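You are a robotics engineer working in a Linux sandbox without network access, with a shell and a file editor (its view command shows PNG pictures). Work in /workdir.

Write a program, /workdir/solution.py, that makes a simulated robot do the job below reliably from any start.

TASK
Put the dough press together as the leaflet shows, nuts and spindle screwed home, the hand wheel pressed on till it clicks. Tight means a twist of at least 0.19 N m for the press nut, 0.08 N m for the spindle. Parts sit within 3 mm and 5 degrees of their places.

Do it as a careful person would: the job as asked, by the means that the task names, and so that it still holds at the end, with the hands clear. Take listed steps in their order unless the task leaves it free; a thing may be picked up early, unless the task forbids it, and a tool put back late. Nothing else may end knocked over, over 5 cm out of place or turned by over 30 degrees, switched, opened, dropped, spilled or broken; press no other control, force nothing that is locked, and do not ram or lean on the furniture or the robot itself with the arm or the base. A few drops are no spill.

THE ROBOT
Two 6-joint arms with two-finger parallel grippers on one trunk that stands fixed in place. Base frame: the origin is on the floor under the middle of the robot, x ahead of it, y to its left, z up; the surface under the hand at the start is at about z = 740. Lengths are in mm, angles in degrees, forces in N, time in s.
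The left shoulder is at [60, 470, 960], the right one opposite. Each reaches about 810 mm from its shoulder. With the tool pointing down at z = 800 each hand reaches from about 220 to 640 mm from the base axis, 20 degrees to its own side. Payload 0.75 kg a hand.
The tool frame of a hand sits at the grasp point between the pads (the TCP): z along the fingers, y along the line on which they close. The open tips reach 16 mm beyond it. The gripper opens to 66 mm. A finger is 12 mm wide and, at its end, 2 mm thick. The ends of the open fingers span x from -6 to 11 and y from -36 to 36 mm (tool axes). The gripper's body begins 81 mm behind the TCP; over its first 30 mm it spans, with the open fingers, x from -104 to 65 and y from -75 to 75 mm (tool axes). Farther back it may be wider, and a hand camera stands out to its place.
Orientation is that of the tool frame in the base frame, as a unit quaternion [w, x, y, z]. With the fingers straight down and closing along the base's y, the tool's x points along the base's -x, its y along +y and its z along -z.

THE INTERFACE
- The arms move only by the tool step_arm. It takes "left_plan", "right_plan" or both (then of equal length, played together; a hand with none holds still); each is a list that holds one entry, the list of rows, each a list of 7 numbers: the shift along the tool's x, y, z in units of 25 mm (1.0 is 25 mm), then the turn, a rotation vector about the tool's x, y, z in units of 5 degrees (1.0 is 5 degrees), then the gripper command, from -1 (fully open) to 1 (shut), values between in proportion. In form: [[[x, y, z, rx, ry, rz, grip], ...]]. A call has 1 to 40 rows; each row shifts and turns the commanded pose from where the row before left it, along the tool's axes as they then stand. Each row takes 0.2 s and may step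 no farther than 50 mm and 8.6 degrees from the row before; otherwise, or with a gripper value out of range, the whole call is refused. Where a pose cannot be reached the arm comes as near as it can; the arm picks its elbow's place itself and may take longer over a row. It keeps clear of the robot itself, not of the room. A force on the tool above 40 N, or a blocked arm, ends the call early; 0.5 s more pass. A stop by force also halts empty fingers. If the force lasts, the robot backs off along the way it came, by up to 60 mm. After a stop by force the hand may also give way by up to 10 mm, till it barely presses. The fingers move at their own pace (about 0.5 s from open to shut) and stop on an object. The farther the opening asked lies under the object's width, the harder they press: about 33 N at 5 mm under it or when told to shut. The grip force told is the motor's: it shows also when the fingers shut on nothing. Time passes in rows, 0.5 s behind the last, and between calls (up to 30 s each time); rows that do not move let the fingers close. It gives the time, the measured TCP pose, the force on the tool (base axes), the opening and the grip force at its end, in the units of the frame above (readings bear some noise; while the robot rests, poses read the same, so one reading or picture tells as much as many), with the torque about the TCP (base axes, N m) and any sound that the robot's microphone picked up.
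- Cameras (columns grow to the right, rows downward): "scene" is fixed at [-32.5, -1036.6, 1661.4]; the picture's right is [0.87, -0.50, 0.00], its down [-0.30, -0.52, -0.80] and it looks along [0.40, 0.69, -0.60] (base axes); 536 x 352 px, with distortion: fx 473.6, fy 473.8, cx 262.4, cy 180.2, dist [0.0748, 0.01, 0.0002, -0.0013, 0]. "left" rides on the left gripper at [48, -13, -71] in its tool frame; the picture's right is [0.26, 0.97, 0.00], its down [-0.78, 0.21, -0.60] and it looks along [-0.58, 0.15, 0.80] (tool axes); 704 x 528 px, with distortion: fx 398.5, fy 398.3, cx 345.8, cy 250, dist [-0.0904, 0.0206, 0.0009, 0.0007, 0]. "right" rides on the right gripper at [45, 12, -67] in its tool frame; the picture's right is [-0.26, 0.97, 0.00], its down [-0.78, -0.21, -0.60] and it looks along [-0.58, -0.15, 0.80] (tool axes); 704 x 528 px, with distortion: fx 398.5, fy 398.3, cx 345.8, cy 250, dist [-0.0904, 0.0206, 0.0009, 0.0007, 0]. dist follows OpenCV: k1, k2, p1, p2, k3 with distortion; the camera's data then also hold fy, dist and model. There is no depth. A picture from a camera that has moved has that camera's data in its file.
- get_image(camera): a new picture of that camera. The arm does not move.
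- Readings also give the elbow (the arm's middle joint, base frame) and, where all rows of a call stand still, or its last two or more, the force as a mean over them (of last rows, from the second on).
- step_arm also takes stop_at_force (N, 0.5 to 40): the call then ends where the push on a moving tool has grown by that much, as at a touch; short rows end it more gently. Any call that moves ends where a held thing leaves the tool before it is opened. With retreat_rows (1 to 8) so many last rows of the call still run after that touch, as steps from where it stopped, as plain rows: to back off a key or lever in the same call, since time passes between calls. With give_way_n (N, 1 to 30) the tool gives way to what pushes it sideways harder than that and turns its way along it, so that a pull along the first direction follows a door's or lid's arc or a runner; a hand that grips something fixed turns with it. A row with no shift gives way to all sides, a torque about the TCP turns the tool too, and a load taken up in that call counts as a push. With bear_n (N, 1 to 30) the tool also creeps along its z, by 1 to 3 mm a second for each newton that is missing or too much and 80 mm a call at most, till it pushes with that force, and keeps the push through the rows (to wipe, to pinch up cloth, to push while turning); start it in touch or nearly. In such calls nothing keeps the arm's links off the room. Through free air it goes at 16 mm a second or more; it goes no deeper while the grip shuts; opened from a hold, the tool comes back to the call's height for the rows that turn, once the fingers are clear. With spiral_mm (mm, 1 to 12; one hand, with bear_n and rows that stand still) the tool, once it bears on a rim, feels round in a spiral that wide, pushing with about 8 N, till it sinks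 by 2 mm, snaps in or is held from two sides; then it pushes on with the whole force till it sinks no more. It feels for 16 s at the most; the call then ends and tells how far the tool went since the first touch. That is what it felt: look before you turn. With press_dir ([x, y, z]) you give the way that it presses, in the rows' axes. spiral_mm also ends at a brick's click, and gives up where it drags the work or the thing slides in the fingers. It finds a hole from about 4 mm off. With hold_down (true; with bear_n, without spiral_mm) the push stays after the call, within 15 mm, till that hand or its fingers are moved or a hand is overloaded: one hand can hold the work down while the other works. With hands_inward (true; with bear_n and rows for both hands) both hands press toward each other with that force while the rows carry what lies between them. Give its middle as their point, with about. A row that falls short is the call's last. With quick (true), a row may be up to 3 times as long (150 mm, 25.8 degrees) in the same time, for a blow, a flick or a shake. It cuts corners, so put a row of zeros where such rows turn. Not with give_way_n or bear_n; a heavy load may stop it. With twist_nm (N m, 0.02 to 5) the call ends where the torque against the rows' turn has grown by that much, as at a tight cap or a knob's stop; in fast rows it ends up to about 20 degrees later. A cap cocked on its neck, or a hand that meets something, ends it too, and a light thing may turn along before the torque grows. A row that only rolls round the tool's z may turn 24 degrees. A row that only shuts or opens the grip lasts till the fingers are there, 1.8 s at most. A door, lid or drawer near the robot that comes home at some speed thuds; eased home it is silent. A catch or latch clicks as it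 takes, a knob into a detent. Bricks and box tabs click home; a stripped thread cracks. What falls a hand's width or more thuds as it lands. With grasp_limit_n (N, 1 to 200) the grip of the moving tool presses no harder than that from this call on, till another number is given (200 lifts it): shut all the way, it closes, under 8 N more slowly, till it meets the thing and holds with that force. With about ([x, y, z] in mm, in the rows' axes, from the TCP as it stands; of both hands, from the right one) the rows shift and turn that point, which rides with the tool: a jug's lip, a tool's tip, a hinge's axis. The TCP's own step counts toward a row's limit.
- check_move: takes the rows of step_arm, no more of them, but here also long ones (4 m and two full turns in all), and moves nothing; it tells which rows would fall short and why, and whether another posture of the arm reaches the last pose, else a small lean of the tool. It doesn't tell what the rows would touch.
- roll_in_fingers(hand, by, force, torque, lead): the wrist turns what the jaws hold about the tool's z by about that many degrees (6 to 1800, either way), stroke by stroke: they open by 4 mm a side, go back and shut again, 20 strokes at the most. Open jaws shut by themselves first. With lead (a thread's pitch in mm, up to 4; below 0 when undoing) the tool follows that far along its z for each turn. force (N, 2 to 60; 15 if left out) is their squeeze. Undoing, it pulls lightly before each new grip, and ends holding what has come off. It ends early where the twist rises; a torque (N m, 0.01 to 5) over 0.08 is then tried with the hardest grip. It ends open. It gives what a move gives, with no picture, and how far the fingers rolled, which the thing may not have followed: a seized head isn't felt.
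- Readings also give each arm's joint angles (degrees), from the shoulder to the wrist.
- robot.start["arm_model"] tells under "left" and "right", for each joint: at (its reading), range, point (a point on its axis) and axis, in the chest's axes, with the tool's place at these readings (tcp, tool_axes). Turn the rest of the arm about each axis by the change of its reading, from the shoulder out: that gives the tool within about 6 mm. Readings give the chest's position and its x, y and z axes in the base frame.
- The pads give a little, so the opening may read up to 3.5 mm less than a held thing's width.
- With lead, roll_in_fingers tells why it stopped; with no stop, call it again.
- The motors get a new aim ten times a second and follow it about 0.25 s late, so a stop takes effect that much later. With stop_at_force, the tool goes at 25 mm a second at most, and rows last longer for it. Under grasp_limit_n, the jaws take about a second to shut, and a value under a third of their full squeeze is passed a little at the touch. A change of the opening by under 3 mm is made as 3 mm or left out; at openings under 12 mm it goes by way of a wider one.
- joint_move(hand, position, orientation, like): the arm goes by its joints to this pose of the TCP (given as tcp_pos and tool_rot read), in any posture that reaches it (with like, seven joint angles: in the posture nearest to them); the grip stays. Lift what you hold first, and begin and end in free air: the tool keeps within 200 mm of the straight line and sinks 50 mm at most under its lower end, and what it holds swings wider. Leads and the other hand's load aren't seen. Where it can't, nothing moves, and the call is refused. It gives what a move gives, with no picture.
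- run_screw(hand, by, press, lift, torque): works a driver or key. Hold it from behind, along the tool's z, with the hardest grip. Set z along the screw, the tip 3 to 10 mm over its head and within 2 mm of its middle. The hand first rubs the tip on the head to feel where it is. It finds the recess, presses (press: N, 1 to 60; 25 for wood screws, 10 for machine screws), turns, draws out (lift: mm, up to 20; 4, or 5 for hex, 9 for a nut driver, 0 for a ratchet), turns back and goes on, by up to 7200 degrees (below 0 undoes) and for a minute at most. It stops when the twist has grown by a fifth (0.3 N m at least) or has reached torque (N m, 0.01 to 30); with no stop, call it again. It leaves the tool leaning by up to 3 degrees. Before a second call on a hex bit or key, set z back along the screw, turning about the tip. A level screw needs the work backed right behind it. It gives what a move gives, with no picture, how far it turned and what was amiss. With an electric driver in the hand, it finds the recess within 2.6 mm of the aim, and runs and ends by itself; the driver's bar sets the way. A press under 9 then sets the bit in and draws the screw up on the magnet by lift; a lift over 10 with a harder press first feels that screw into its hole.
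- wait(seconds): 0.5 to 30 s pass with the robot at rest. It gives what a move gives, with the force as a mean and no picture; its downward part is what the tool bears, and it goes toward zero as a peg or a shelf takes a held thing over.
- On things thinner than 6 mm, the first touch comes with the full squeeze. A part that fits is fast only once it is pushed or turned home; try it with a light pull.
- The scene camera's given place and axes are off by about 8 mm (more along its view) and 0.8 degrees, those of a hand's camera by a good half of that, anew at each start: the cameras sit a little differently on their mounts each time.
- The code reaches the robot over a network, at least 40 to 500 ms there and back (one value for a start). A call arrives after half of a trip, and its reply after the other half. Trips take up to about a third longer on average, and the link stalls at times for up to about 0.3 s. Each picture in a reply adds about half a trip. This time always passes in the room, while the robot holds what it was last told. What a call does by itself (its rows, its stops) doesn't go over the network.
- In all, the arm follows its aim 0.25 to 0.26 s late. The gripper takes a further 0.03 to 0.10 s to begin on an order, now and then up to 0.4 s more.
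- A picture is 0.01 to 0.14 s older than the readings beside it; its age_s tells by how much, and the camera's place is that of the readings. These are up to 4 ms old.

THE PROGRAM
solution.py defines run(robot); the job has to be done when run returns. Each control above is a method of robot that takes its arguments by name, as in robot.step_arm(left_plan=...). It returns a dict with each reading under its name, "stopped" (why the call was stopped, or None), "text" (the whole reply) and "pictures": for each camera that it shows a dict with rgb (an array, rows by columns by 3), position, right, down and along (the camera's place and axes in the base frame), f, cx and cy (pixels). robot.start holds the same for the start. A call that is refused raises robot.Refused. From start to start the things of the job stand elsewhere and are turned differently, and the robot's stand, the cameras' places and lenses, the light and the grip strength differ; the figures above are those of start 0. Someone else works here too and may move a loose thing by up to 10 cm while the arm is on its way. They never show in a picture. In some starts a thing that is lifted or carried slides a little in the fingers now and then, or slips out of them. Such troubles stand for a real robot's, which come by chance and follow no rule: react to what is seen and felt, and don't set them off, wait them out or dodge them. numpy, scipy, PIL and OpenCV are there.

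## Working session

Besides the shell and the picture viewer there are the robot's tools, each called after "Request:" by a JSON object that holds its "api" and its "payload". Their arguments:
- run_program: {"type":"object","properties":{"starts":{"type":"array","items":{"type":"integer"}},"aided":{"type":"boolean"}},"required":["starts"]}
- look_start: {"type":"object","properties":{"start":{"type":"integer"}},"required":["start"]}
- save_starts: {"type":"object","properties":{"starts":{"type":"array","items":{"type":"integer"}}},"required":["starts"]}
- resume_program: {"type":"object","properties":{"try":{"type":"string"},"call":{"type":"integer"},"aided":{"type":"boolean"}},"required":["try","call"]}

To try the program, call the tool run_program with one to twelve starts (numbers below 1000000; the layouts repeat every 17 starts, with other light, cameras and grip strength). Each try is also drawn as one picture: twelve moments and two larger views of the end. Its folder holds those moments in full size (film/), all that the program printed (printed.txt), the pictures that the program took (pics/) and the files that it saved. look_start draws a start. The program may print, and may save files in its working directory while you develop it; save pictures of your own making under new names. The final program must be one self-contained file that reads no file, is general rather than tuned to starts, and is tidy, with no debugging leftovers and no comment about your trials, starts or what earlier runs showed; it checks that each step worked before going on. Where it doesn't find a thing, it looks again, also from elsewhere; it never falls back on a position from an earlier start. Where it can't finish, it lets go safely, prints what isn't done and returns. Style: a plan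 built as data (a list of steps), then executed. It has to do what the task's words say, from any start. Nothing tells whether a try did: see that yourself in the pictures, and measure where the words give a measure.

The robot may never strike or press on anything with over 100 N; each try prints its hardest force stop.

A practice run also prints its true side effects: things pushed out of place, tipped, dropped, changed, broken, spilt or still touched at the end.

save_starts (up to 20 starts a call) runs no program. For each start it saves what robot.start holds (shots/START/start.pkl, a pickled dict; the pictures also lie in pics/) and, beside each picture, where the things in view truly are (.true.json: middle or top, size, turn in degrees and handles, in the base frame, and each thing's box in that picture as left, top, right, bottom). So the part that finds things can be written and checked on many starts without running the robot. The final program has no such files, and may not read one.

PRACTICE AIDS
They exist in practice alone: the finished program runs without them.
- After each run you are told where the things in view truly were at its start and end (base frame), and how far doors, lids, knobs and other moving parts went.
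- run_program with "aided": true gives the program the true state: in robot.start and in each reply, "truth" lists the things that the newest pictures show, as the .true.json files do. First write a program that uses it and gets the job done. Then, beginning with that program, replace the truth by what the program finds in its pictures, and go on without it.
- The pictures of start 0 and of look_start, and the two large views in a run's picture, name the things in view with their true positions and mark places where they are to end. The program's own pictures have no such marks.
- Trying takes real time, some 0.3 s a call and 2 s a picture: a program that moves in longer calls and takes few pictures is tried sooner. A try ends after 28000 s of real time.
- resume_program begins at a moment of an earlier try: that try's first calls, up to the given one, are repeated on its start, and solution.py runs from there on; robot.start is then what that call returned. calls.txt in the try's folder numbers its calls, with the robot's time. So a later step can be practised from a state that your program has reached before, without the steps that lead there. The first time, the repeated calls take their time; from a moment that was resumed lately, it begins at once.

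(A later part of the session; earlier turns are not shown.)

```bash
cd /workdir; cat src/90_plan.py src/85_seat.py
```

```text
# ---------------------------------------------------------------- the plan

def on_axis(z):
    return shift(0, POST_Y, z)


def on_stud(name, side):
    return Seat(name, shift(side * POST_X, POST_Y, POST_TOP + YOKE_BAR), STUD_TOP - POST_TOP - YOKE_BAR, 6.5)


PLAN = [
    ('check the hand cameras', check_cameras),
    ('look over the left side', survey, 'left'),
    ('look over the right side', survey, 'right'),
    ('slide the stand within reach', bring_stand_near),
    ('look over the right side again', survey, 'right'),
    ('look over the left side again', survey, 'left'),
    ('lay the noodle die in the cradle', lay_in, Seat('noodle die', on_axis(LEDGE), 4)),
    ('lay the ribbon die in its ring', lay_in, Seat('ribbon die', shift(0, RING_Y, RING_FLOOR), RING_TOP - RING_FLOOR, turns=HALF_TURNS)),
    ('set the barrel on the die', lay_in, Seat('barrel', on_axis(LEDGE + DIE_BODY), 5, 0, 'noodle die')),
    ('put the piston in the barrel', lay_in, Seat('piston', on_axis(LEDGE + DIE_TOP), 54.5, 5, 'barrel', rub=False, fall=5)),
    ('free the yoke if it is stuck', free_yoke),
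    ('put the yoke on the studs', lay_in, Seat('yoke', on_axis(POST_TOP), STUD_TOP - POST_TOP, turns=HALF_TURNS)),
    ('put its tray back if it was moved', put_tray_back, 'right'),
    ('screw the first nut home', screw_in, on_stud('first nut', 1), Thread(1, 0.19)),
    ('screw the second nut home', screw_in, on_stud('second nut', -1), Thread(1, 0.19)),
    ('screw the spindle home', screw_in, Seat('spindle', on_axis(SPINDLE_FOOT), POST_TOP + YOKE_TOP - SPINDLE_FOOT, 14), Thread(3, 0.08)),
    ('press the hand wheel on', press_on, Seat('hand wheel', on_axis(SPINDLE_FOOT + COLLAR_TOP), SPINDLE_TOP - COLLAR_TOP, 3)),
]
TRIES = 5


def attempt(bench, name, action, *arguments):
    try:
        action(bench, *arguments)
        return True
    except (Trouble, bench.robot.Refused, np.linalg.LinAlgError) as trouble:
        print('Trying to %s: %s' % (name, trouble))
        log('TROUBLE', trouble)  #dbg
        return False


def seats(step):
    return [item for item in step if isinstance(item, Seat)]


def undone(bench, done):
    """The steps that are still to do, or to do again since their part has come off."""
    done -= {step[0] for step in PLAN for seat in seats(step) if bench.parts[seat.part].seat is None}
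    return [step for step in PLAN if step[0] not in done]


def clear_hands(bench):
    for arm in bench.arms.values():
        if arm.held:
            put_away(bench, arm)
        if arm.opening == 0:
            arm.set_opening(min(arm.gap + 10, FULL_OPENING))
    for arm in bench.arms.values():
        bench.park(arm)


def run(robot):
    bench, done, failures = Bench(robot), set(), Counter()
    done |= {step[0] for step in PLAN[:restore(bench)]}  #dbg
    while (steps := undone(bench, done)) and failures[steps[0][0]] < (1 if bench.is_late else TRIES):
        if not failures[steps[0][0]] and checkpoint(bench, [s[0] for s in PLAN].index(steps[0][0]), steps[0][0]): return  #dbg
        if attempt(bench, *steps[0]):
            done.add(steps[0][0])
        else:
            failures[steps[0][0]] += 1
            attempt(bench, 'look the press over', review, seats(steps[0]))
    checkpoint(bench, len(PLAN), 'end')  #dbg
    any(attempt(bench, 'clear the hands', clear_hands) for _ in range(TRIES))
    print('Not done: ' + '; '.join(step[0] for step in steps) if steps else 'The press is put together.')


# ---------------------------------------------------------------- putting parts on the press

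# Where a part ends in the stand's frame, how far above that it first meets what guides it, how far above it
# the fingers stop lowering it, the part that guides it, the turns at which it fits, whether it may be
# rubbed about to find its way in, and how far it sinks by itself once it is let go.
Seat = namedtuple('Seat', 'part place entry stop base turns rub fall', defaults=[0, None, ANY_TURN, True, 0])
Thread = namedtuple('Thread', 'pitch twist')
HALF_STROKE = 160
COVERED_BY = {'noodle die': 'barrel', 'ribbon die': 'first nut', 'barrel': 'yoke', 'piston': 'yoke', 'yoke': 'first nut'}


def sight_mounted(bench, view, stand, part, place, *sigmas):
    others = [(STAND, stand)] + [(shape, stand @ seat) for shape, seat in bench.mounted(part)]
    if view.arm.held:
        others.append((view.arm.held.shape, view.arm.pose @ view.arm.grip))
    return sight(view, part.shape, stand @ place, sigmas[0], others, *sigmas[1:])


def aim(bench, arm, seat):
    """Where the stand is against the held part; None if the picture does not show both."""
    view = arm.picture()
    stand = bench.see_stand(view) if measure_held(arm, view) else None
    snap('aim', view, [(bench.landmark(arm)[0], bench.gauge.stand if stand is None else stand), (arm.held.shape, arm.pose @ arm.grip)])  #dbg
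    if stand is not None and seat.base:
        base = bench.parts[seat.base]
        sighting = sight_mounted(bench, view, stand, base, base.seat, 0.5, 0.5, 0.4)
        log('  base', base.name, sighting[1:], between(stand @ base.seat, sighting.pose))  #dbg
        if sighting.quality > base.least:
            stand[:2, 3] += (sighting.pose - stand @ base.seat)[:2, 3]
    if stand is not None: compare(bench, arm, stand)  #dbg
    return stand


def line_up(bench, arm, seat):
    """Brings the held part to just above its seat's entry, and gives its pose in the stand's frame and its goal."""
    goal = best_turn(bench, arm, shift(z=seat.stop) @ bench.gauge.stand @ seat.place, seat.turns)
    if goal is None:
        raise Trouble('the %s cannot be brought to its place in this grip' % seat.part)
    place = inv(bench.gauge.stand) @ shift(z=-seat.stop) @ goal

    def hover(stand, rise):
        return shift(z=seat.entry + rise) @ stand @ place @ inv(arm.grip)

    bench.go(arm, hover(bench.gauge.stand, 30))
    for last in (False, True):
        stand = aim(bench, arm, seat)
        if stand is None and bench.stand_touched:
            refind_stand(bench, bench.other(arm))
            return line_up(bench, arm, seat)
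        stand = bench.gauge.stand if stand is None else stand
        if not last or norm(between(arm.pose, hover(stand, 14))[3:]) > 1.5:
            arm.glide(hover(stand, 14 - 3 * last), 0.1)
    arm.creep(hover(stand, 0), (7, 4, 2.5), 1.1)
    return place, stand @ place


def short_of(arm, goal):
    return (arm.pose @ arm.grip - goal)[2, 3]


def lower_in(bench, arm, seat):
    """Lowers the held part into its guide, and gives its goal."""
    def sink(height):
        miss = arm.miss(shift(z=height) @ goal @ inv(arm.grip))
        arm.budge(np.r_[0.6 * miss[:2], miss[2] - 2.5])
        log('  sunk', seat.entry, between(goal, arm.pose @ arm.grip), arm.reply[arm.hand + '_contact_force'])  #dbg

    def entered():
        stand = aim(bench, arm, seat)
        off = between(goal if stand is None else stand @ place, arm.pose @ arm.grip)
        log('  entered', stand is not None, off)  #dbg
        return norm(off[:2]) < 3.5 and off[2] < seat.entry - min(2.5, seat.entry / 4) and norm(off[3:5]) < 7

    for _ in range(4):
        place, goal = line_up(bench, arm, seat)
        sink(max(seat.entry - 5, seat.stop))
        bench.touch_stand()
        if seat.rub and short_of(arm, goal) > seat.entry - 2.3:
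            arm.feel(6, 4)
            log('  felt', seat.entry, between(goal, arm.pose @ arm.grip), arm.reply[arm.hand + '_contact_force'], extra(arm.reply))  #dbg
        if entered():
            if short_of(arm, goal) > seat.stop + 2:
                sink(seat.stop)
            if short_of(arm, goal) < (seat.entry + seat.stop) / 2 + 1:
                return goal
        arm.glide(shift(z=seat.entry + 15 - short_of(arm, goal)) @ arm.pose, 0.1, free=False)
    raise Trouble('the %s does not go in' % seat.part)


def watch(bench, arm, part, place, suits=lambda off: True):
    """Measures a part that should be on the press about at place, from other sides too if it does not seem to be.
    Gives its pose and by how much its middle is off."""
    sighting = None
    for way in (None, (200, 10, 0), (240, 10, 70), (240, 25, -70)):
        view = arm.picture() if way is None else bench.look(arm, apply(bench.gauge.stand @ place, (0, 0, 10)), *way)
        stand = bench.see_stand(view)
        if stand is None and way is not None and bench.stand_touched:
            refind_stand(bench, arm)
            continue
        stand, middle = bench.gauge.stand if stand is None else stand, shift(z=part.shape.height / 2)
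        one = sight_mounted(bench, view, stand, part, place, 1, 2.5, 1.5)
        off = between(stand @ place @ middle, one.pose @ middle)
        log('  watch', part.name, one[1:], off, 'z', (inv(stand) @ one.pose)[2, 3], 'tcp', apply(inv(stand), arm.pose[:3, 3]))  #dbg
        snap('watch', view, [(bench.landmark(arm)[0], stand), (part.shape, one.pose)])  #dbg
        compare(bench, arm, stand)  #dbg
        if one.quality > max(part.least - 0.05, 0.45) and one.paint > 0.2:
            sighting = one
            if suits(off):
                return one.pose, off
    part.lose((bench.gauge.stand @ place)[:3, 3])
    part.pose = sighting and sighting.pose
    raise Trouble('the %s is not at its place' % part.name)


def seated(off):
    return norm(off[:2]) < 2.5 and abs(off[2]) < 2.6 and norm(off[3:5]) < 2.5 and abs(off[5]) < 4.5


def release(bench, arm, seat, goal, height=0):
    """Lets go of a part that is to stay at this height over its place."""
    part = arm.held
    let_go(arm, 45)
    bench.touch_stand()
    part.seat = shift(z=height) @ seat.place @ frame(Rz(heading(goal[:2, 0]) - bench.gauge.state[26]))


def lay_in(bench, seat):
    """Lays a part in its seat."""
    part = bench.parts[seat.part]
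    if part.seat is None:
        arm = fetch(bench, part, shift(z=seat.stop) @ seat.place, seat.turns)
        release(bench, arm, seat, lower_in(bench, arm, seat))
    watch(bench, bench.at_work, part, part.seat, seated)


def review(bench, seats):
    """Looks whether a part that slipped has fallen into its seat, and whether the parts that lie open on the press
    are still in place; those that are not count as loose again."""
    arm = bench.at_work
    for seat in seats:
        part, place = bench.parts[seat.part], shift(z=seat.stop - seat.fall) @ seat.place
        if part.is_lost and norm(part.last[:2] - (bench.gauge.stand @ place)[:2, 3]) < 45:
            with suppress(Trouble):
                watch(bench, arm, part, place, lambda off: norm(off[:3]) < 3.5 and norm(off[3:5]) < 5)
                part.seat, part.pose = place, bench.gauge.stand @ place
    for name, cover in COVERED_BY.items():
        part = bench.parts[name]
        if part.seat is not None and bench.parts[cover].seat is None:
            with suppress(Trouble):
                watch(bench, arm, part, part.seat, seated)


def surround(bench, arm, part, aside):
    """Measures how high a screwed part stands, and brings the open fingers round it, with its axis aside of theirs."""
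    hold, last = part.holds[0], arm.pose
    pose, off = watch(bench, arm, part, part.seat, lambda off: norm(off[:2]) < 4)
    part.seat = shift(z=off[2]) @ part.seat
    tool = within_reach(arm.hand, pointing(arm.hand, apply(pose, (0, 0, hold.height)), 0, arm.rolled)) @ shift(-aside, 0, -hold.pad[1])
    if norm(arm.miss(tool)) > 12:
        if norm(arm.miss(tool)[:2]) > 5 or norm(between(last, arm.pose)) > 5:
            bench.go(arm, shift(z=35) @ tool)
            return surround(bench, arm, part, aside)
        arm.glide(shift(z=part.shape.height - hold.height + 8) @ tool, 0.1)
        arm.creep(tool, (10, 4, 0.5))
    for _ in range(2):
        miss = arm.miss(tool)
        log('   centre', miss)  #dbg
        if norm(miss[:2]) > 12:
            raise Trouble('the fingers do not get round the %s' % part.name)
        if norm(miss[:2]) > 1.2 or abs(miss[2]) > 1.8:
            arm.budge(0.7 * miss)


def clamp(arm, part):
    arm.set_opening(0)
    if abs(arm.gap - part.holds[0].width + 1) > 4:
        arm.set_opening(part.holds[0].opening)
        raise Trouble('the fingers do not hold the %s' % part.name)


def tighten(arm, part, enough):
    """Turns on in small steps, until the twist is enough or the pads slip; gives the twist that the wrist bore."""
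    clamp(arm, part)
    twists, most = [0, 0], 0
    for _ in range(10):
        arm.roll(1.5 if twists[-1] > enough - 0.05 else 3)
        twists.append(arm.twist)
        log('  tighten', 'twist', round(arm.twist, 3), 'rolled', arm.rolled, 'lag', arm.reading - arm.command, arm.gap, extra(arm.reply))  #dbg
        most = max(most, np.mean(twists[-3:]))
        if most > enough or np.mean(twists[-2:]) < most - 0.06:
            break
    arm.set_opening(part.holds[0].opening)
    return most


def screw_in(bench, seat, thread):
    """Starts a part on its thread, and screws it down stroke by stroke until it is tight."""
    part = bench.parts[seat.part]
    if part.seat is None:
        arm = fetch(bench, part, shift(z=seat.stop) @ seat.place, seat.turns)
        goal = lower_in(bench, arm, seat)
        release(bench, arm, seat, goal, short_of(arm, goal))
    arm, hold = bench.arms['right'], part.holds[0]
    arm.opening = hold.opening
    bench.go(arm, pointing(arm.hand, apply(bench.gauge.stand @ part.seat, (0, 0, hold.height + 45)), 0, -HALF_STROKE))
    surround(bench, arm, part, hold.pad[0])
    heights, twists = [], []
    for _ in range(int(1.5 * seat.entry / thread.pitch) + 8):
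        heights.append((part.seat - seat.place)[2, 3])
        clamp(arm, part)
        if heights[-1] > max(heights[0] - 1, 3):
            arm.budge(np.array([0, 0, -2.0]))
        free = arm.roll(HALF_STROKE - arm.rolled, 23.5 if heights[-1] > thread.pitch + 1 else 8, twist_nm=0.12)
        log('  stroke', heights[-1], free, 'twist', arm.twist, 'rolled', arm.rolled, 'lag', arm.reading - arm.command, arm.gap, extra(arm.reply))  #dbg
        arm.set_opening(hold.opening)
        bench.touch_stand()
        sag = TABLE + seat.place[2, 3] + hold.height + hold.pad[1] - arm.pose[2, 3]
        if sag > 2.5:
            arm.glide(shift(z=sag + 1) @ arm.pose, 0.1, free=False)
        arm.roll(-HALF_STROKE - arm.rolled)
        surround(bench, arm, part, hold.pad[0] if free else 3.5)
        if free:
            continue
        twists.append(tighten(arm, part, thread.twist + 0.13))
        if (part.seat - seat.place)[2, 3] > 3.5 and twists.pop() > 0.18:
            arm.roll(-arm.rolled)
            clamp(arm, part)
            arm.roll(-HALF_STROKE)
        elif twists and max(twists) > thread.twist + (0.13, 0.06, 0.03, 0)[min(len(twists), 4) - 1]:
            arm.glide(shift(z=40) @ arm.pose, 0.15, free=False)
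            bench.touch_stand()
            watch(bench, arm, part, seat.place, seated)
            part.seat = seat.place
            return
    raise Trouble('the %s does not come tight' % part.name)


def press_on(bench, seat):
    """Presses a part on until it clicks: in the fingers, or with their tips if it is on already."""
    part, arm = bench.parts[seat.part], bench.arms['right']
    clicks = sum(one.clicks for one in bench.arms.values())
    if part.seat is None:
        arm = fetch(bench, part, seat.place, seat.turns)
        goal = lower_in(bench, arm, seat)
        arm.press(32)
        release(bench, arm, seat, goal)
    else:
        arm.opening = 0
        tips = pointing(arm.hand, apply(bench.gauge.stand @ part.seat, (0, 0, part.shape.height))) @ shift(-3.7, 0, -15.5)
        bench.go(arm, shift(z=25) @ tips)
        arm.creep(tips, (12, 4, -1))
        arm.press(36)
        arm.glide(shift(z=40) @ arm.pose, 0.15, free=False)
        arm.set_opening(FULL_OPENING)
    watch(bench, arm, part, part.seat, lambda off: norm(off[:2]) < 3)
    if sum(one.clicks for one in bench.arms.values()) == clicks:
        raise Trouble('the %s has not clicked' % part.name)
```

```bash
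cd /workdir; cat src/75_carry.py src/77_pry.py
```

```text
# ---------------------------------------------------------------- taking parts up and putting them down

def measure_held(arm, view):
    """Measures how the part sits between the pads."""
    part, into = arm.held, carry(shift(-arm.hold.pad[0], 0, -arm.hold.pad[1]) @ arm.grip)
    for sigmas in ((1, 0.4, 1, 0.7, 2, 1), (3, 0.5, 4, 1, 12, 2)):
        match = view.locate(part.shape, inv(arm.mount) @ arm.grip, into @ spread(sigmas) @ into.T)
        log('  held', part.name, match.quality, match.seen, between(arm.grip, arm.mount @ match.pose))  #dbg
        if match.quality > part.least - 0.05:
            arm.grip = arm.mount @ match.pose
            return True
    return False


def miss(part, hold=None):
    """Notes that the part was not seen where it seemed to lie, or not to be had by this hold.  A place where that
    happens again and again is ruled out."""
    part.misses.append((part.last, hold and hold[:2]))
    if sum(1 if held else 2 for place, held in part.misses if norm(place - part.last) < 8) > 2:
        part.mistaken.append(part.last)
    part.pose = None
    return False


def take(bench, part, grip, lift=True):
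    """Takes the part up, or only grips it and lets the other hand be.  False if it does not lie where it was thought to."""
    arm, hold = grip.arm, grip.hold
    arm.opening, planned = hold.opening, part.pose
    over = apply(planned, part.shape.rim)[:, 2].max() - apply(planned @ grip.tool, (0, 0, 16))[2] + 7
    (bench.go if lift else bench.travel)(arm, shift(z=over + 35) @ planned @ grip.tool)
    for sigma in (7, 2):
        part.last = part.middle
        if not bench.measure(part, arm.picture(), sigma):
            return miss(part)
        moved = between(planned, part.pose)
        if norm(moved[:3]) > 18 or norm(moved[3:]) > 12:
            return False
        tool = part.pose @ grip.tool
        if sigma == 7:
            arm.glide(shift(z=over) @ tool, 0.15)
    arm.creep(tool, (over / 2 + 1, 3, 0.5))
    arm.set_opening(0)
    log('  closed', part.name, arm.gap, arm.reply[arm.hand + '_gripper_force'], between(tool, arm.pose))  #dbg
    if not -6 < arm.gap - hold.width < 1.7:
        arm.set_opening(hold.opening)
        arm.glide(shift(z=over + 20) @ arm.pose, 0.2, free=False)
        return miss(part, hold)
    arm.held, arm.hold, arm.grip = part, hold, inv(arm.pose) @ part.pose
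    arm.grip[1, 3] -= apply(arm.grip, (0, 0, hold.height))[1]
    part.pose, part.last, part.misses, part.mistaken = None, None, [], []
    if lift:
        arm.glide(shift(z=25) @ arm.pose, 0.15)
    view = arm.picture()
    measure_held(arm, view)
    snap('held', view, [(part.shape, arm.pose @ arm.grip)])  #dbg
    return True


def best_turn(bench, arm, goal, turns):
    """The goal for the held part, turned as suits the arm."""
    score = rate(bench, arm, arm.held, goal, arm.hold, frame(Rz(turns)) @ inv(arm.grip), spare=-0.5)
    log('  best turn', score.max(), turns[score.argmax()])  #dbg
    return goal @ frame(Rz(turns[score.argmax()])) if score.max() > NONE else None


def let_go(arm, rise=30):
    part, arm.held = arm.held, None
    part.pose = arm.pose @ arm.grip
    part.last = part.middle
    arm.set_opening(arm.hold.opening)
    arm.glide(shift(z=rise) @ arm.pose, 0.15, free=False)


def set_down(bench, arm, goal):
    """Puts the held part on the table."""
    part = arm.held
    bench.go(arm, shift(z=15) @ goal @ inv(arm.grip))
    measure_held(arm, arm.picture())
    arm.glide(shift(z=-4) @ goal @ inv(arm.grip), 0.06, free=False)
    log('  set down', between(goal, arm.pose @ arm.grip))  #dbg
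    let_go(arm, 45)
    part.pose = frame(goal[:3, :3], np.r_[part.pose[:2, 3], goal[2, 3]])
    if not bench.measure(part, arm.picture(), 5):
        part.lose(part.middle)


def open_places(bench, part, near, tilt, avoid=None):
    """Poses where the part has room at this tilt: on the trays, then on the table in front of them, the nearest first."""
    size, places = max(part.shape.radius, part.shape.height / 2), []
    spots = bench.free_spots(grid(np.arange(240, 620, 12.0), np.arange(-500, 501, 12.0)), size + 22, part)
    spots = spots[np.argsort(norm(spots - near, axis=1))]
    spots = spots if avoid is None else spots[~avoid(spots, size + 40)]
    off = bench.off_trays(spots)
    for floor, some in ((TRAY_FLOOR, spots[off < -size - 26]), (TABLE, spots[(off > size + 22) & (spots[:, 0] < 420)])):
        for _ in range(5):
            if len(some):
                places += [part.shape.resting(tilt, yaw, some[0], floor) for yaw in range(0, 360 if tilt else part.shape.period or 1, 30)]
                some = some[norm(some - some[0], axis=1) > 45]
    return places


def put_away(bench, arm):
    """Puts down whatever the hand holds."""
    for tilt in arm.held.shape.rests:
        for place in open_places(bench, arm.held, arm.pose[:2, 3], tilt):
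            goal = best_turn(bench, arm, place, ANY_TURN)
            if goal is not None:
                return set_down(bench, arm, goal)
    raise Trouble('there is no room for the %s' % arm.held.name)


def plan_move(bench, part, near, suits, avoid):
    """A grip and an open place that suits the part.  One that has to be turned far goes by way of its side."""
    def can_be_righted(pose):
        upright = part.shape.resting(rests[0], 0, apply(pose, (0, 0, part.shape.height / 2))[:2], part.shape.lowest(pose))
        return best_grip(bench, part, takings(bench, part, pose, part.grabs, 0.5), upright, ANY_TURN, 0.5).score > NONE

    rests = part.shape.rests
    places = open_places(bench, part, near, rests[0], avoid)
    sides = open_places(bench, part, near, rests[-1], avoid) if rests[-1] and lean(part.pose) > 45 else []
    for spare in (1, 0, -1):
        ways = takings(bench, part, part.pose, part.grabs, spare)
        for some, good in [(places, suits), (sides, can_be_righted), (places * (spare < 0), np.any)]:
            found = ((best_grip(bench, part, ways, place, ANY_TURN, max(spare, 0)), place) for place in some)
            found = list(islice(((grip, place) for grip, place in found if grip.score > NONE and good(place)), 3))
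            if found:
                return max(found, key=lambda pair: pair[0].score)
    raise beyond_reach(part)


def beyond_reach(part):
    """Gives up a place where no hand can get at the part; it is looked for elsewhere first."""
    part.mistaken.append(part.middle)
    part.pose = None
    return Trouble('no hand can get at the %s' % part.name)


def apart(tools, mine, theirs):
    """How far one hand's balls keep from the other's, at each of its poses in that one's frame."""
    return (norm(apply(tools, mine[:, :3])[:, :, None] - theirs[:, :3], axis=-1) - mine[:, 3:] - theirs[:, 3]).min((1, 2))


def plan_meeting(giver, taker):
    """Where one hand holds its part out to the other, top first, and the other's grip on it, clear of the first one's fingers."""
    hold = giver.held.holds[-1]
    tools = grips(hold._replace(tilts=UPRIGHT), hold.turns)[0]
    gaps = apart(giver.grip @ tools, hand_balls(taker.hand, hold.opening), hand_balls(giver.hand, giver.hold.opening))
    tools = tools[gaps > gaps.max() - 0.5]
    x, z, swing, dip, turn = grid((300, 350, 400), (1090, 1140, 1190, 1240), np.arange(-40, 41, 20), (-20, 0, 20), ANY_TURN).T
    poses = frame(Rz(swing) @ Rx(dip - 90 * SIDE[taker.hand]) @ Rz(turn), np.c_[x, 0 * x, z])
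    joints = np.minimum(slack(inverse(giver.hand, poses @ inv(giver.grip)))[:, None], slack(inverse(taker.hand, poses[:, None] @ tools)))
    upward = np.minimum((poses @ inv(giver.grip))[:, None, 2, 0], (poses[:, None] @ tools)[..., 2, 0])
    score = np.minimum(joints, 12) + 6 * upward - z[:, None] / 40
    best = np.unravel_index(score.argmax(), score.shape)
    log('  meeting', poses[best[0]][:3, 3], swing[best[0]], dip[best[0]], 'joints', joints[best], 'up', upward[best], 'gap', gaps.max())  #dbg
    return poses[best[0]], hold, tools[best[1]]


def hand_over(bench, giver):
    """Passes the held part to the other hand, which takes it from its top."""
    part, taker = giver.held, bench.other(giver)
    pose, hold, tool = plan_meeting(giver, taker)
    bench.go(giver, pose @ inv(giver.grip))
    measure_held(giver, giver.picture())
    pose, taker.opening = giver.pose @ giver.grip, FULL_OPENING
    bench.travel(taker, pose @ tool @ shift(z=-85))
    for _ in range(3):
        for back, sigma in ((50, 8), (26, 3), (0, 1.5)):
            view = taker.picture()
            sighting = sight(view, part.shape, pose, sigma, (), sigma, sigma / 2)
            log('  offered', sighting[1:], (sighting.pose - pose)[:3, 3], between(pose, sighting.pose)[3:])  #dbg
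            snap('offered', view, [(part.shape, sighting.pose)])  #dbg
            pose, taker.opening = sighting.pose if sighting.quality > part.least - 0.1 else pose, hold.opening
            taker.steer(pose @ tool @ shift(z=-back))
        taker.set_opening(0)
        log('  closed', part.name, taker.gap, between(pose @ tool, taker.pose))  #dbg
        if -6 < taker.gap - hold.width < 1.7:
            giver.held, taker.held, taker.hold, taker.grip = None, part, hold, inv(tool)
            giver.set_opening(giver.hold.opening)
            giver.glide(giver.pose @ shift(z=-70), 0.2, free=False)
            measure_held(taker, view := taker.picture())
            snap('held', view, [(part.shape, taker.pose @ taker.grip)])  #dbg
            return
        taker.set_opening(FULL_OPENING)
        taker.glide(taker.pose @ shift(z=-85), 0.2, free=False)
    raise Trouble('the %s cannot be passed on' % part.name)


def turn_over(bench, part):
    """Rights a part that lies upside down: one hand takes it as it lies, the other takes it over and puts it down."""
    for spare in (1, 0, -1):
        arm, hold, scores = max(takings(bench, part, part.pose, part.grabs, spare), key=lambda way: way[2].max())
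        if scores.max() > NONE:
            log(' turn over', part.name, scores.max(), arm.hand, hold[:2], hold.tilts[np.unravel_index(scores.argmax(), scores.shape)[0]])  #dbg
            if take(bench, part, Grip(0, arm, hold, grips(hold, hold.turns)[np.unravel_index(scores.argmax(), scores.shape)])):
                hand_over(bench, arm)
                put_away(bench, bench.other(arm))
            return
    raise beyond_reach(part)


def move_aside(bench, part, near, suits=lambda place: True, avoid=None):
    if lean(part.pose) > 130:
        return turn_over(bench, part)
    grip, place = plan_move(bench, part, near, suits, avoid)
    log(' aside', part.name, grip.score, grip.arm.hand, grip.hold[:2], 180 - lean(grip.tool), round(lean(part.pose)), 'to', round(lean(place)), place[:3, 3], heading(place[:2, 2]))  #dbg
    if take(bench, part, grip):
        goal = best_turn(bench, grip.arm, place, ANY_TURN)
        set_down(bench, grip.arm, place if goal is None else goal)


def fetch(bench, part, place, turns):
    """Gets the part into a hand so that it can go to this place on the stand, by way of the table where a new grip is needed."""
    def grip_at(pose):
        return best_grip(bench, part, takings(bench, part, pose, part.holds), bench.gauge.stand @ place, turns)

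    for arm in bench.arms.values():
        if arm.held is part and best_turn(bench, arm, bench.gauge.stand @ place, turns) is not None:
            return arm
        if arm.held:
            put_away(bench, arm)
    for _ in range(8):
        if part.pose is None:
            bench.look_for(part)
        grip = grip_at(part.pose)
        log(' fetch', part.name, grip.score, grip.arm and (grip.arm.hand, grip.hold.width, 180 - lean(grip.tool), inverse(grip.arm.hand, part.pose @ grip.tool).round()))  #dbg
        if grip.score == NONE:
            move_aside(bench, part, (400, 260 * SIDE[part.hand]), lambda pose: grip_at(pose).score > 9)
        elif take(bench, part, grip):
            return grip.arm
    raise Trouble('the %s cannot be taken up' % part.name)


# ---------------------------------------------------------------- a yoke that is jammed on its tray's rim

AT_END = [Hold(26, 5, (3.5, depth), turns=HALF_TURNS) for depth in (5, 8, 11)]
AT_EDGE = Hold(26, 9, (3.5, 13), turns=HALF_TURNS)


def is_jammed(bench, yoke):
    """Whether the yoke reaches across a rim and yet lies level, or has not come off that rim since."""
    off = bench.off_trays(apply(yoke.pose, yoke.shape.core)[:, :2])
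    yoke.jammed = off.min() < -20 and off.max() > 20 and (yoke.jammed or lean(yoke.pose) < 4)
    return yoke.jammed


def load_of(bench, tray):
    """The tray and all that lies on it."""
    return [thing for thing in bench.things if thing.pose is not None and thing.seat is None
            and (thing.jammed or (abs(apply(inv(tray.pose), thing.middle)[:2]) < (140, 125)).all())]


def shift_all(things, move):
    for thing in things:
        thing.pose = move @ thing.pose


def rate_moved(bench, arm, part, hold, along=0, load=(), move=np.eye(4)):
    """How good each grip is, so far along the part's x, once the load has made this move."""
    shift_all(load, move)
    scores = rate(bench, arm, part, part.pose, hold, shift(x=along) @ grips(hold, hold.turns), 0, True)
    shift_all(load, inv(move))
    return scores


def top_grip(arm, hold, along, scores):
    return Grip(scores.max(), arm, hold, shift(x=along) @ grips(hold, hold.turns)[np.unravel_index(scores.argmax(), scores.shape)])


def draw(bench, handle, grip, move):
    """Draws a tray along the table by something that is fast to it."""
    arm, goal = grip.arm, move @ handle.pose
    bench.park(bench.other(arm))
    if not take(bench, handle, grip, lift=False):
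        return False
    arm.steer(shift(z=5) @ goal @ inv(arm.grip))
    arm.budge(np.array([0, 0, -8]))
    let_go(arm, 45)
    return True


def draw_within_reach(bench, yoke, tray):
    """Draws yoke and tray just so far that the other hand gets at the yoke's free end."""
    arm, load, side = bench.arms[tray.hand], load_of(bench, tray), -SIDE[tray.hand]
    others = [solid for solid in bench.solids() if all(solid[1] is not thing.pose for thing in load)]
    floor = np.c_[grid(np.linspace(-140, 140, 20), np.linspace(-125, 125, 18), [6]), np.zeros(360)]
    grip, middle = top_grip(arm, yoke.holds[0], -30, rate_moved(bench, arm, yoke, yoke.holds[0], -30)), yoke.pose[:3, 3].copy()
    ways = grid(np.arange(-200, 41, 20), side * np.arange(0, 201, 20), side * np.array([0, 10, 20]))
    for x, y, turn in ways[np.argsort(norm(ways, axis=1))] if grip.score > NONE else []:
        move = frame(Rz(turn), middle + (x, y, 0)) @ frame(p=-middle)
        if bench.clearance((move @ tray.pose)[None], floor, others, 0)[0] > 3 and slack(inverse(arm.hand, move @ yoke.pose @ grip.tool)) > 0 \
                and rate_moved(bench, bench.other(arm), yoke, AT_END[-1], POST_X, load, move).max() > 3:
            log('  draw', x, y, turn, grip.score)  #dbg
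            tray.home = tray.pose if tray.home is None else tray.home
            return draw(bench, yoke, grip, move)
    raise Trouble('the yoke is jammed on the rim, out of reach of one hand')


def place_to_hold_down(bench, yoke, grip, presser):
    """A pose for shut fingers on the tray, near the yoke and clear of the hand that takes it."""
    spots, lifting = apply(yoke.pose, grid((-45, -65, -85), (-32, 32), [0]))[:, :2], yoke.pose @ grip.tool
    spots = bench.free_spots(spots[bench.off_trays(spots) < -14], 14)
    tools = [pointing(presser.hand, (*spot, TRAY_FLOOR), pitch) @ shift(z=-16) for spot in spots for pitch in (20, 30)]
    tools = np.array([T for T in tools if slack(inverse(presser.hand, T)) > 2])
    if not len(tools):
        raise Trouble('there is no place to hold the tray down')
    gaps = apart(inv(lifting) @ tools, hand_balls(presser.hand, 0), hand_balls(grip.arm.hand, grip.hold.opening))
    log('  hold down', gaps)  #dbg
    return tools[np.argmax(np.minimum(gaps, 30) - 0.2 * norm(tools[:, :3, 3] - lifting[:3, 3], axis=1))]


def pull_apart(lifter, presser):
    """One hand bears down and the other pulls up, for a minute or two.  True if it comes away."""
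    arms = lifter, presser
    levels = [arm.pose[2, 3] for arm in arms]
    for _ in range(9):
        steady = presser.bear(-23) and lifter.bear(17)
        reply = lifter.robot.wait(seconds=10 if steady else 0.5)
        for arm in arms:
            arm.take(reply)
            if reply['stopped'] or not steady:
                arm.forget_command()
        rise, tipping = (arm.pose[2, 3] - level for arm, level in zip(arms, levels))
        snap('pry', lifter.picture(), [])  #dbg
        log('  pry', reply['t'], rise, tipping, [reply[arm.hand + '_contact_force'] for arm in arms], lifter.gap, truly(lifter.held), extra(reply))  #dbg
        lifter.check_hold()
        if rise > 25 or tipping > 5:
            break
    return rise - 3 * max(tipping, 0) > 22


def pry(bench, yoke, grip, presser):
    """Lifts the yoke's free end while the other hand holds the tray down, and lays it back."""
    tool, lifter, presser.opening = place_to_hold_down(bench, yoke, grip, presser), grip.arm, 0
    bench.go(presser, shift(z=20) @ tool)
    presser.creep(tool, (10, 3, -1))
    if take(bench, yoke, grip, lift=False):
        level = lifter.pose[2, 3]
        with suppress(Trouble):
            yoke.jammed = not pull_apart(lifter, presser)
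        lifter.held, yoke.dropped = None, False
        if yoke.jammed:
            lifter.bear(0)
        else:
            lifter.glide(shift(z=level + 3 - lifter.pose[2, 3]) @ lifter.pose, 0.08, free=False)
        lifter.set_opening(grip.hold.opening)
        lifter.glide(shift(z=level + 45 - lifter.pose[2, 3]) @ lifter.pose, 0.15, free=False)
    presser.bear(0)
    presser.glide(presser.pose @ shift(z=-50), 0.2, free=False)


def free_yoke(bench):
    """Works the yoke off the tray's rim, if it is stuck on it."""
    yoke = bench.parts['yoke']
    tray, near = bench.trays[yoke.hand == 'right'], bench.arms[yoke.hand]
    far = bench.other(near)
    for _ in range(12):
        if yoke.pose is None:
            bench.look_for(yoke)
        if tray.pose is None or not is_jammed(bench, yoke):
            return
        if bench.off_trays(apply(yoke.pose, [(POST_X, 0, 0)])[:, :2])[0] < 0:
            yoke.pose = yoke.pose @ frame(Rz(180))
        start, load = yoke.pose, set(load_of(bench, tray)) - {yoke}
        holds = AT_END + [AT_EDGE] * int(lean(start) > 15)
        found = [top_grip(far, hold, POST_X, rate_moved(bench, far, yoke, hold, POST_X)) for hold in holds]
        found = [grip for grip in found if grip.score > NONE]
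        log(' free', [grip.score for grip in found], yoke.pose[:3, 3], lean(yoke.pose), yoke.pose[2, :2])  #dbg
        if found:
            pry(bench, yoke, found[0], near)
        else:
            draw_within_reach(bench, yoke, tray)
        yoke.pose = start if yoke.pose is None else yoke.pose
        if not bench.measure(yoke, (far if found else near).picture(), 6):
            bench.look_for(yoke)
        if yoke.jammed:
            turn = wrap(heading(yoke.pose[:2, 0]) - heading(start[:2, 0]), 180)
            shift_all(load, frame(Rz(turn), (*yoke.pose[:2, 3], 0)) @ frame(p=(*-start[:2, 3], 0)))
    raise Trouble('the yoke does not come off the rim')


def put_tray_back(bench, hand):
    """Draws the tray by its socket to where it stood, if it was moved."""
    tray, socket, arm = bench.trays[hand == 'right'], bench.socket, bench.arms[hand]
    for _ in range(3):
        if tray.home is None or socket.pose is None or norm(between(tray.home, tray.pose)) < 30:
            return
        load, move, hold = load_of(bench, tray), tray.home @ inv(tray.pose), socket.holds[0]
        grip = top_grip(arm, hold, 0, np.minimum(rate_moved(bench, arm, socket, hold), rate_moved(bench, arm, socket, hold, 0, load, move)))
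        log(' back', grip.score, between(tray.home, tray.pose))  #dbg
        if grip.score > NONE and draw(bench, socket, grip, move):
            shift_all(set(load) - {socket}, move)
        survey(bench, hand)
```

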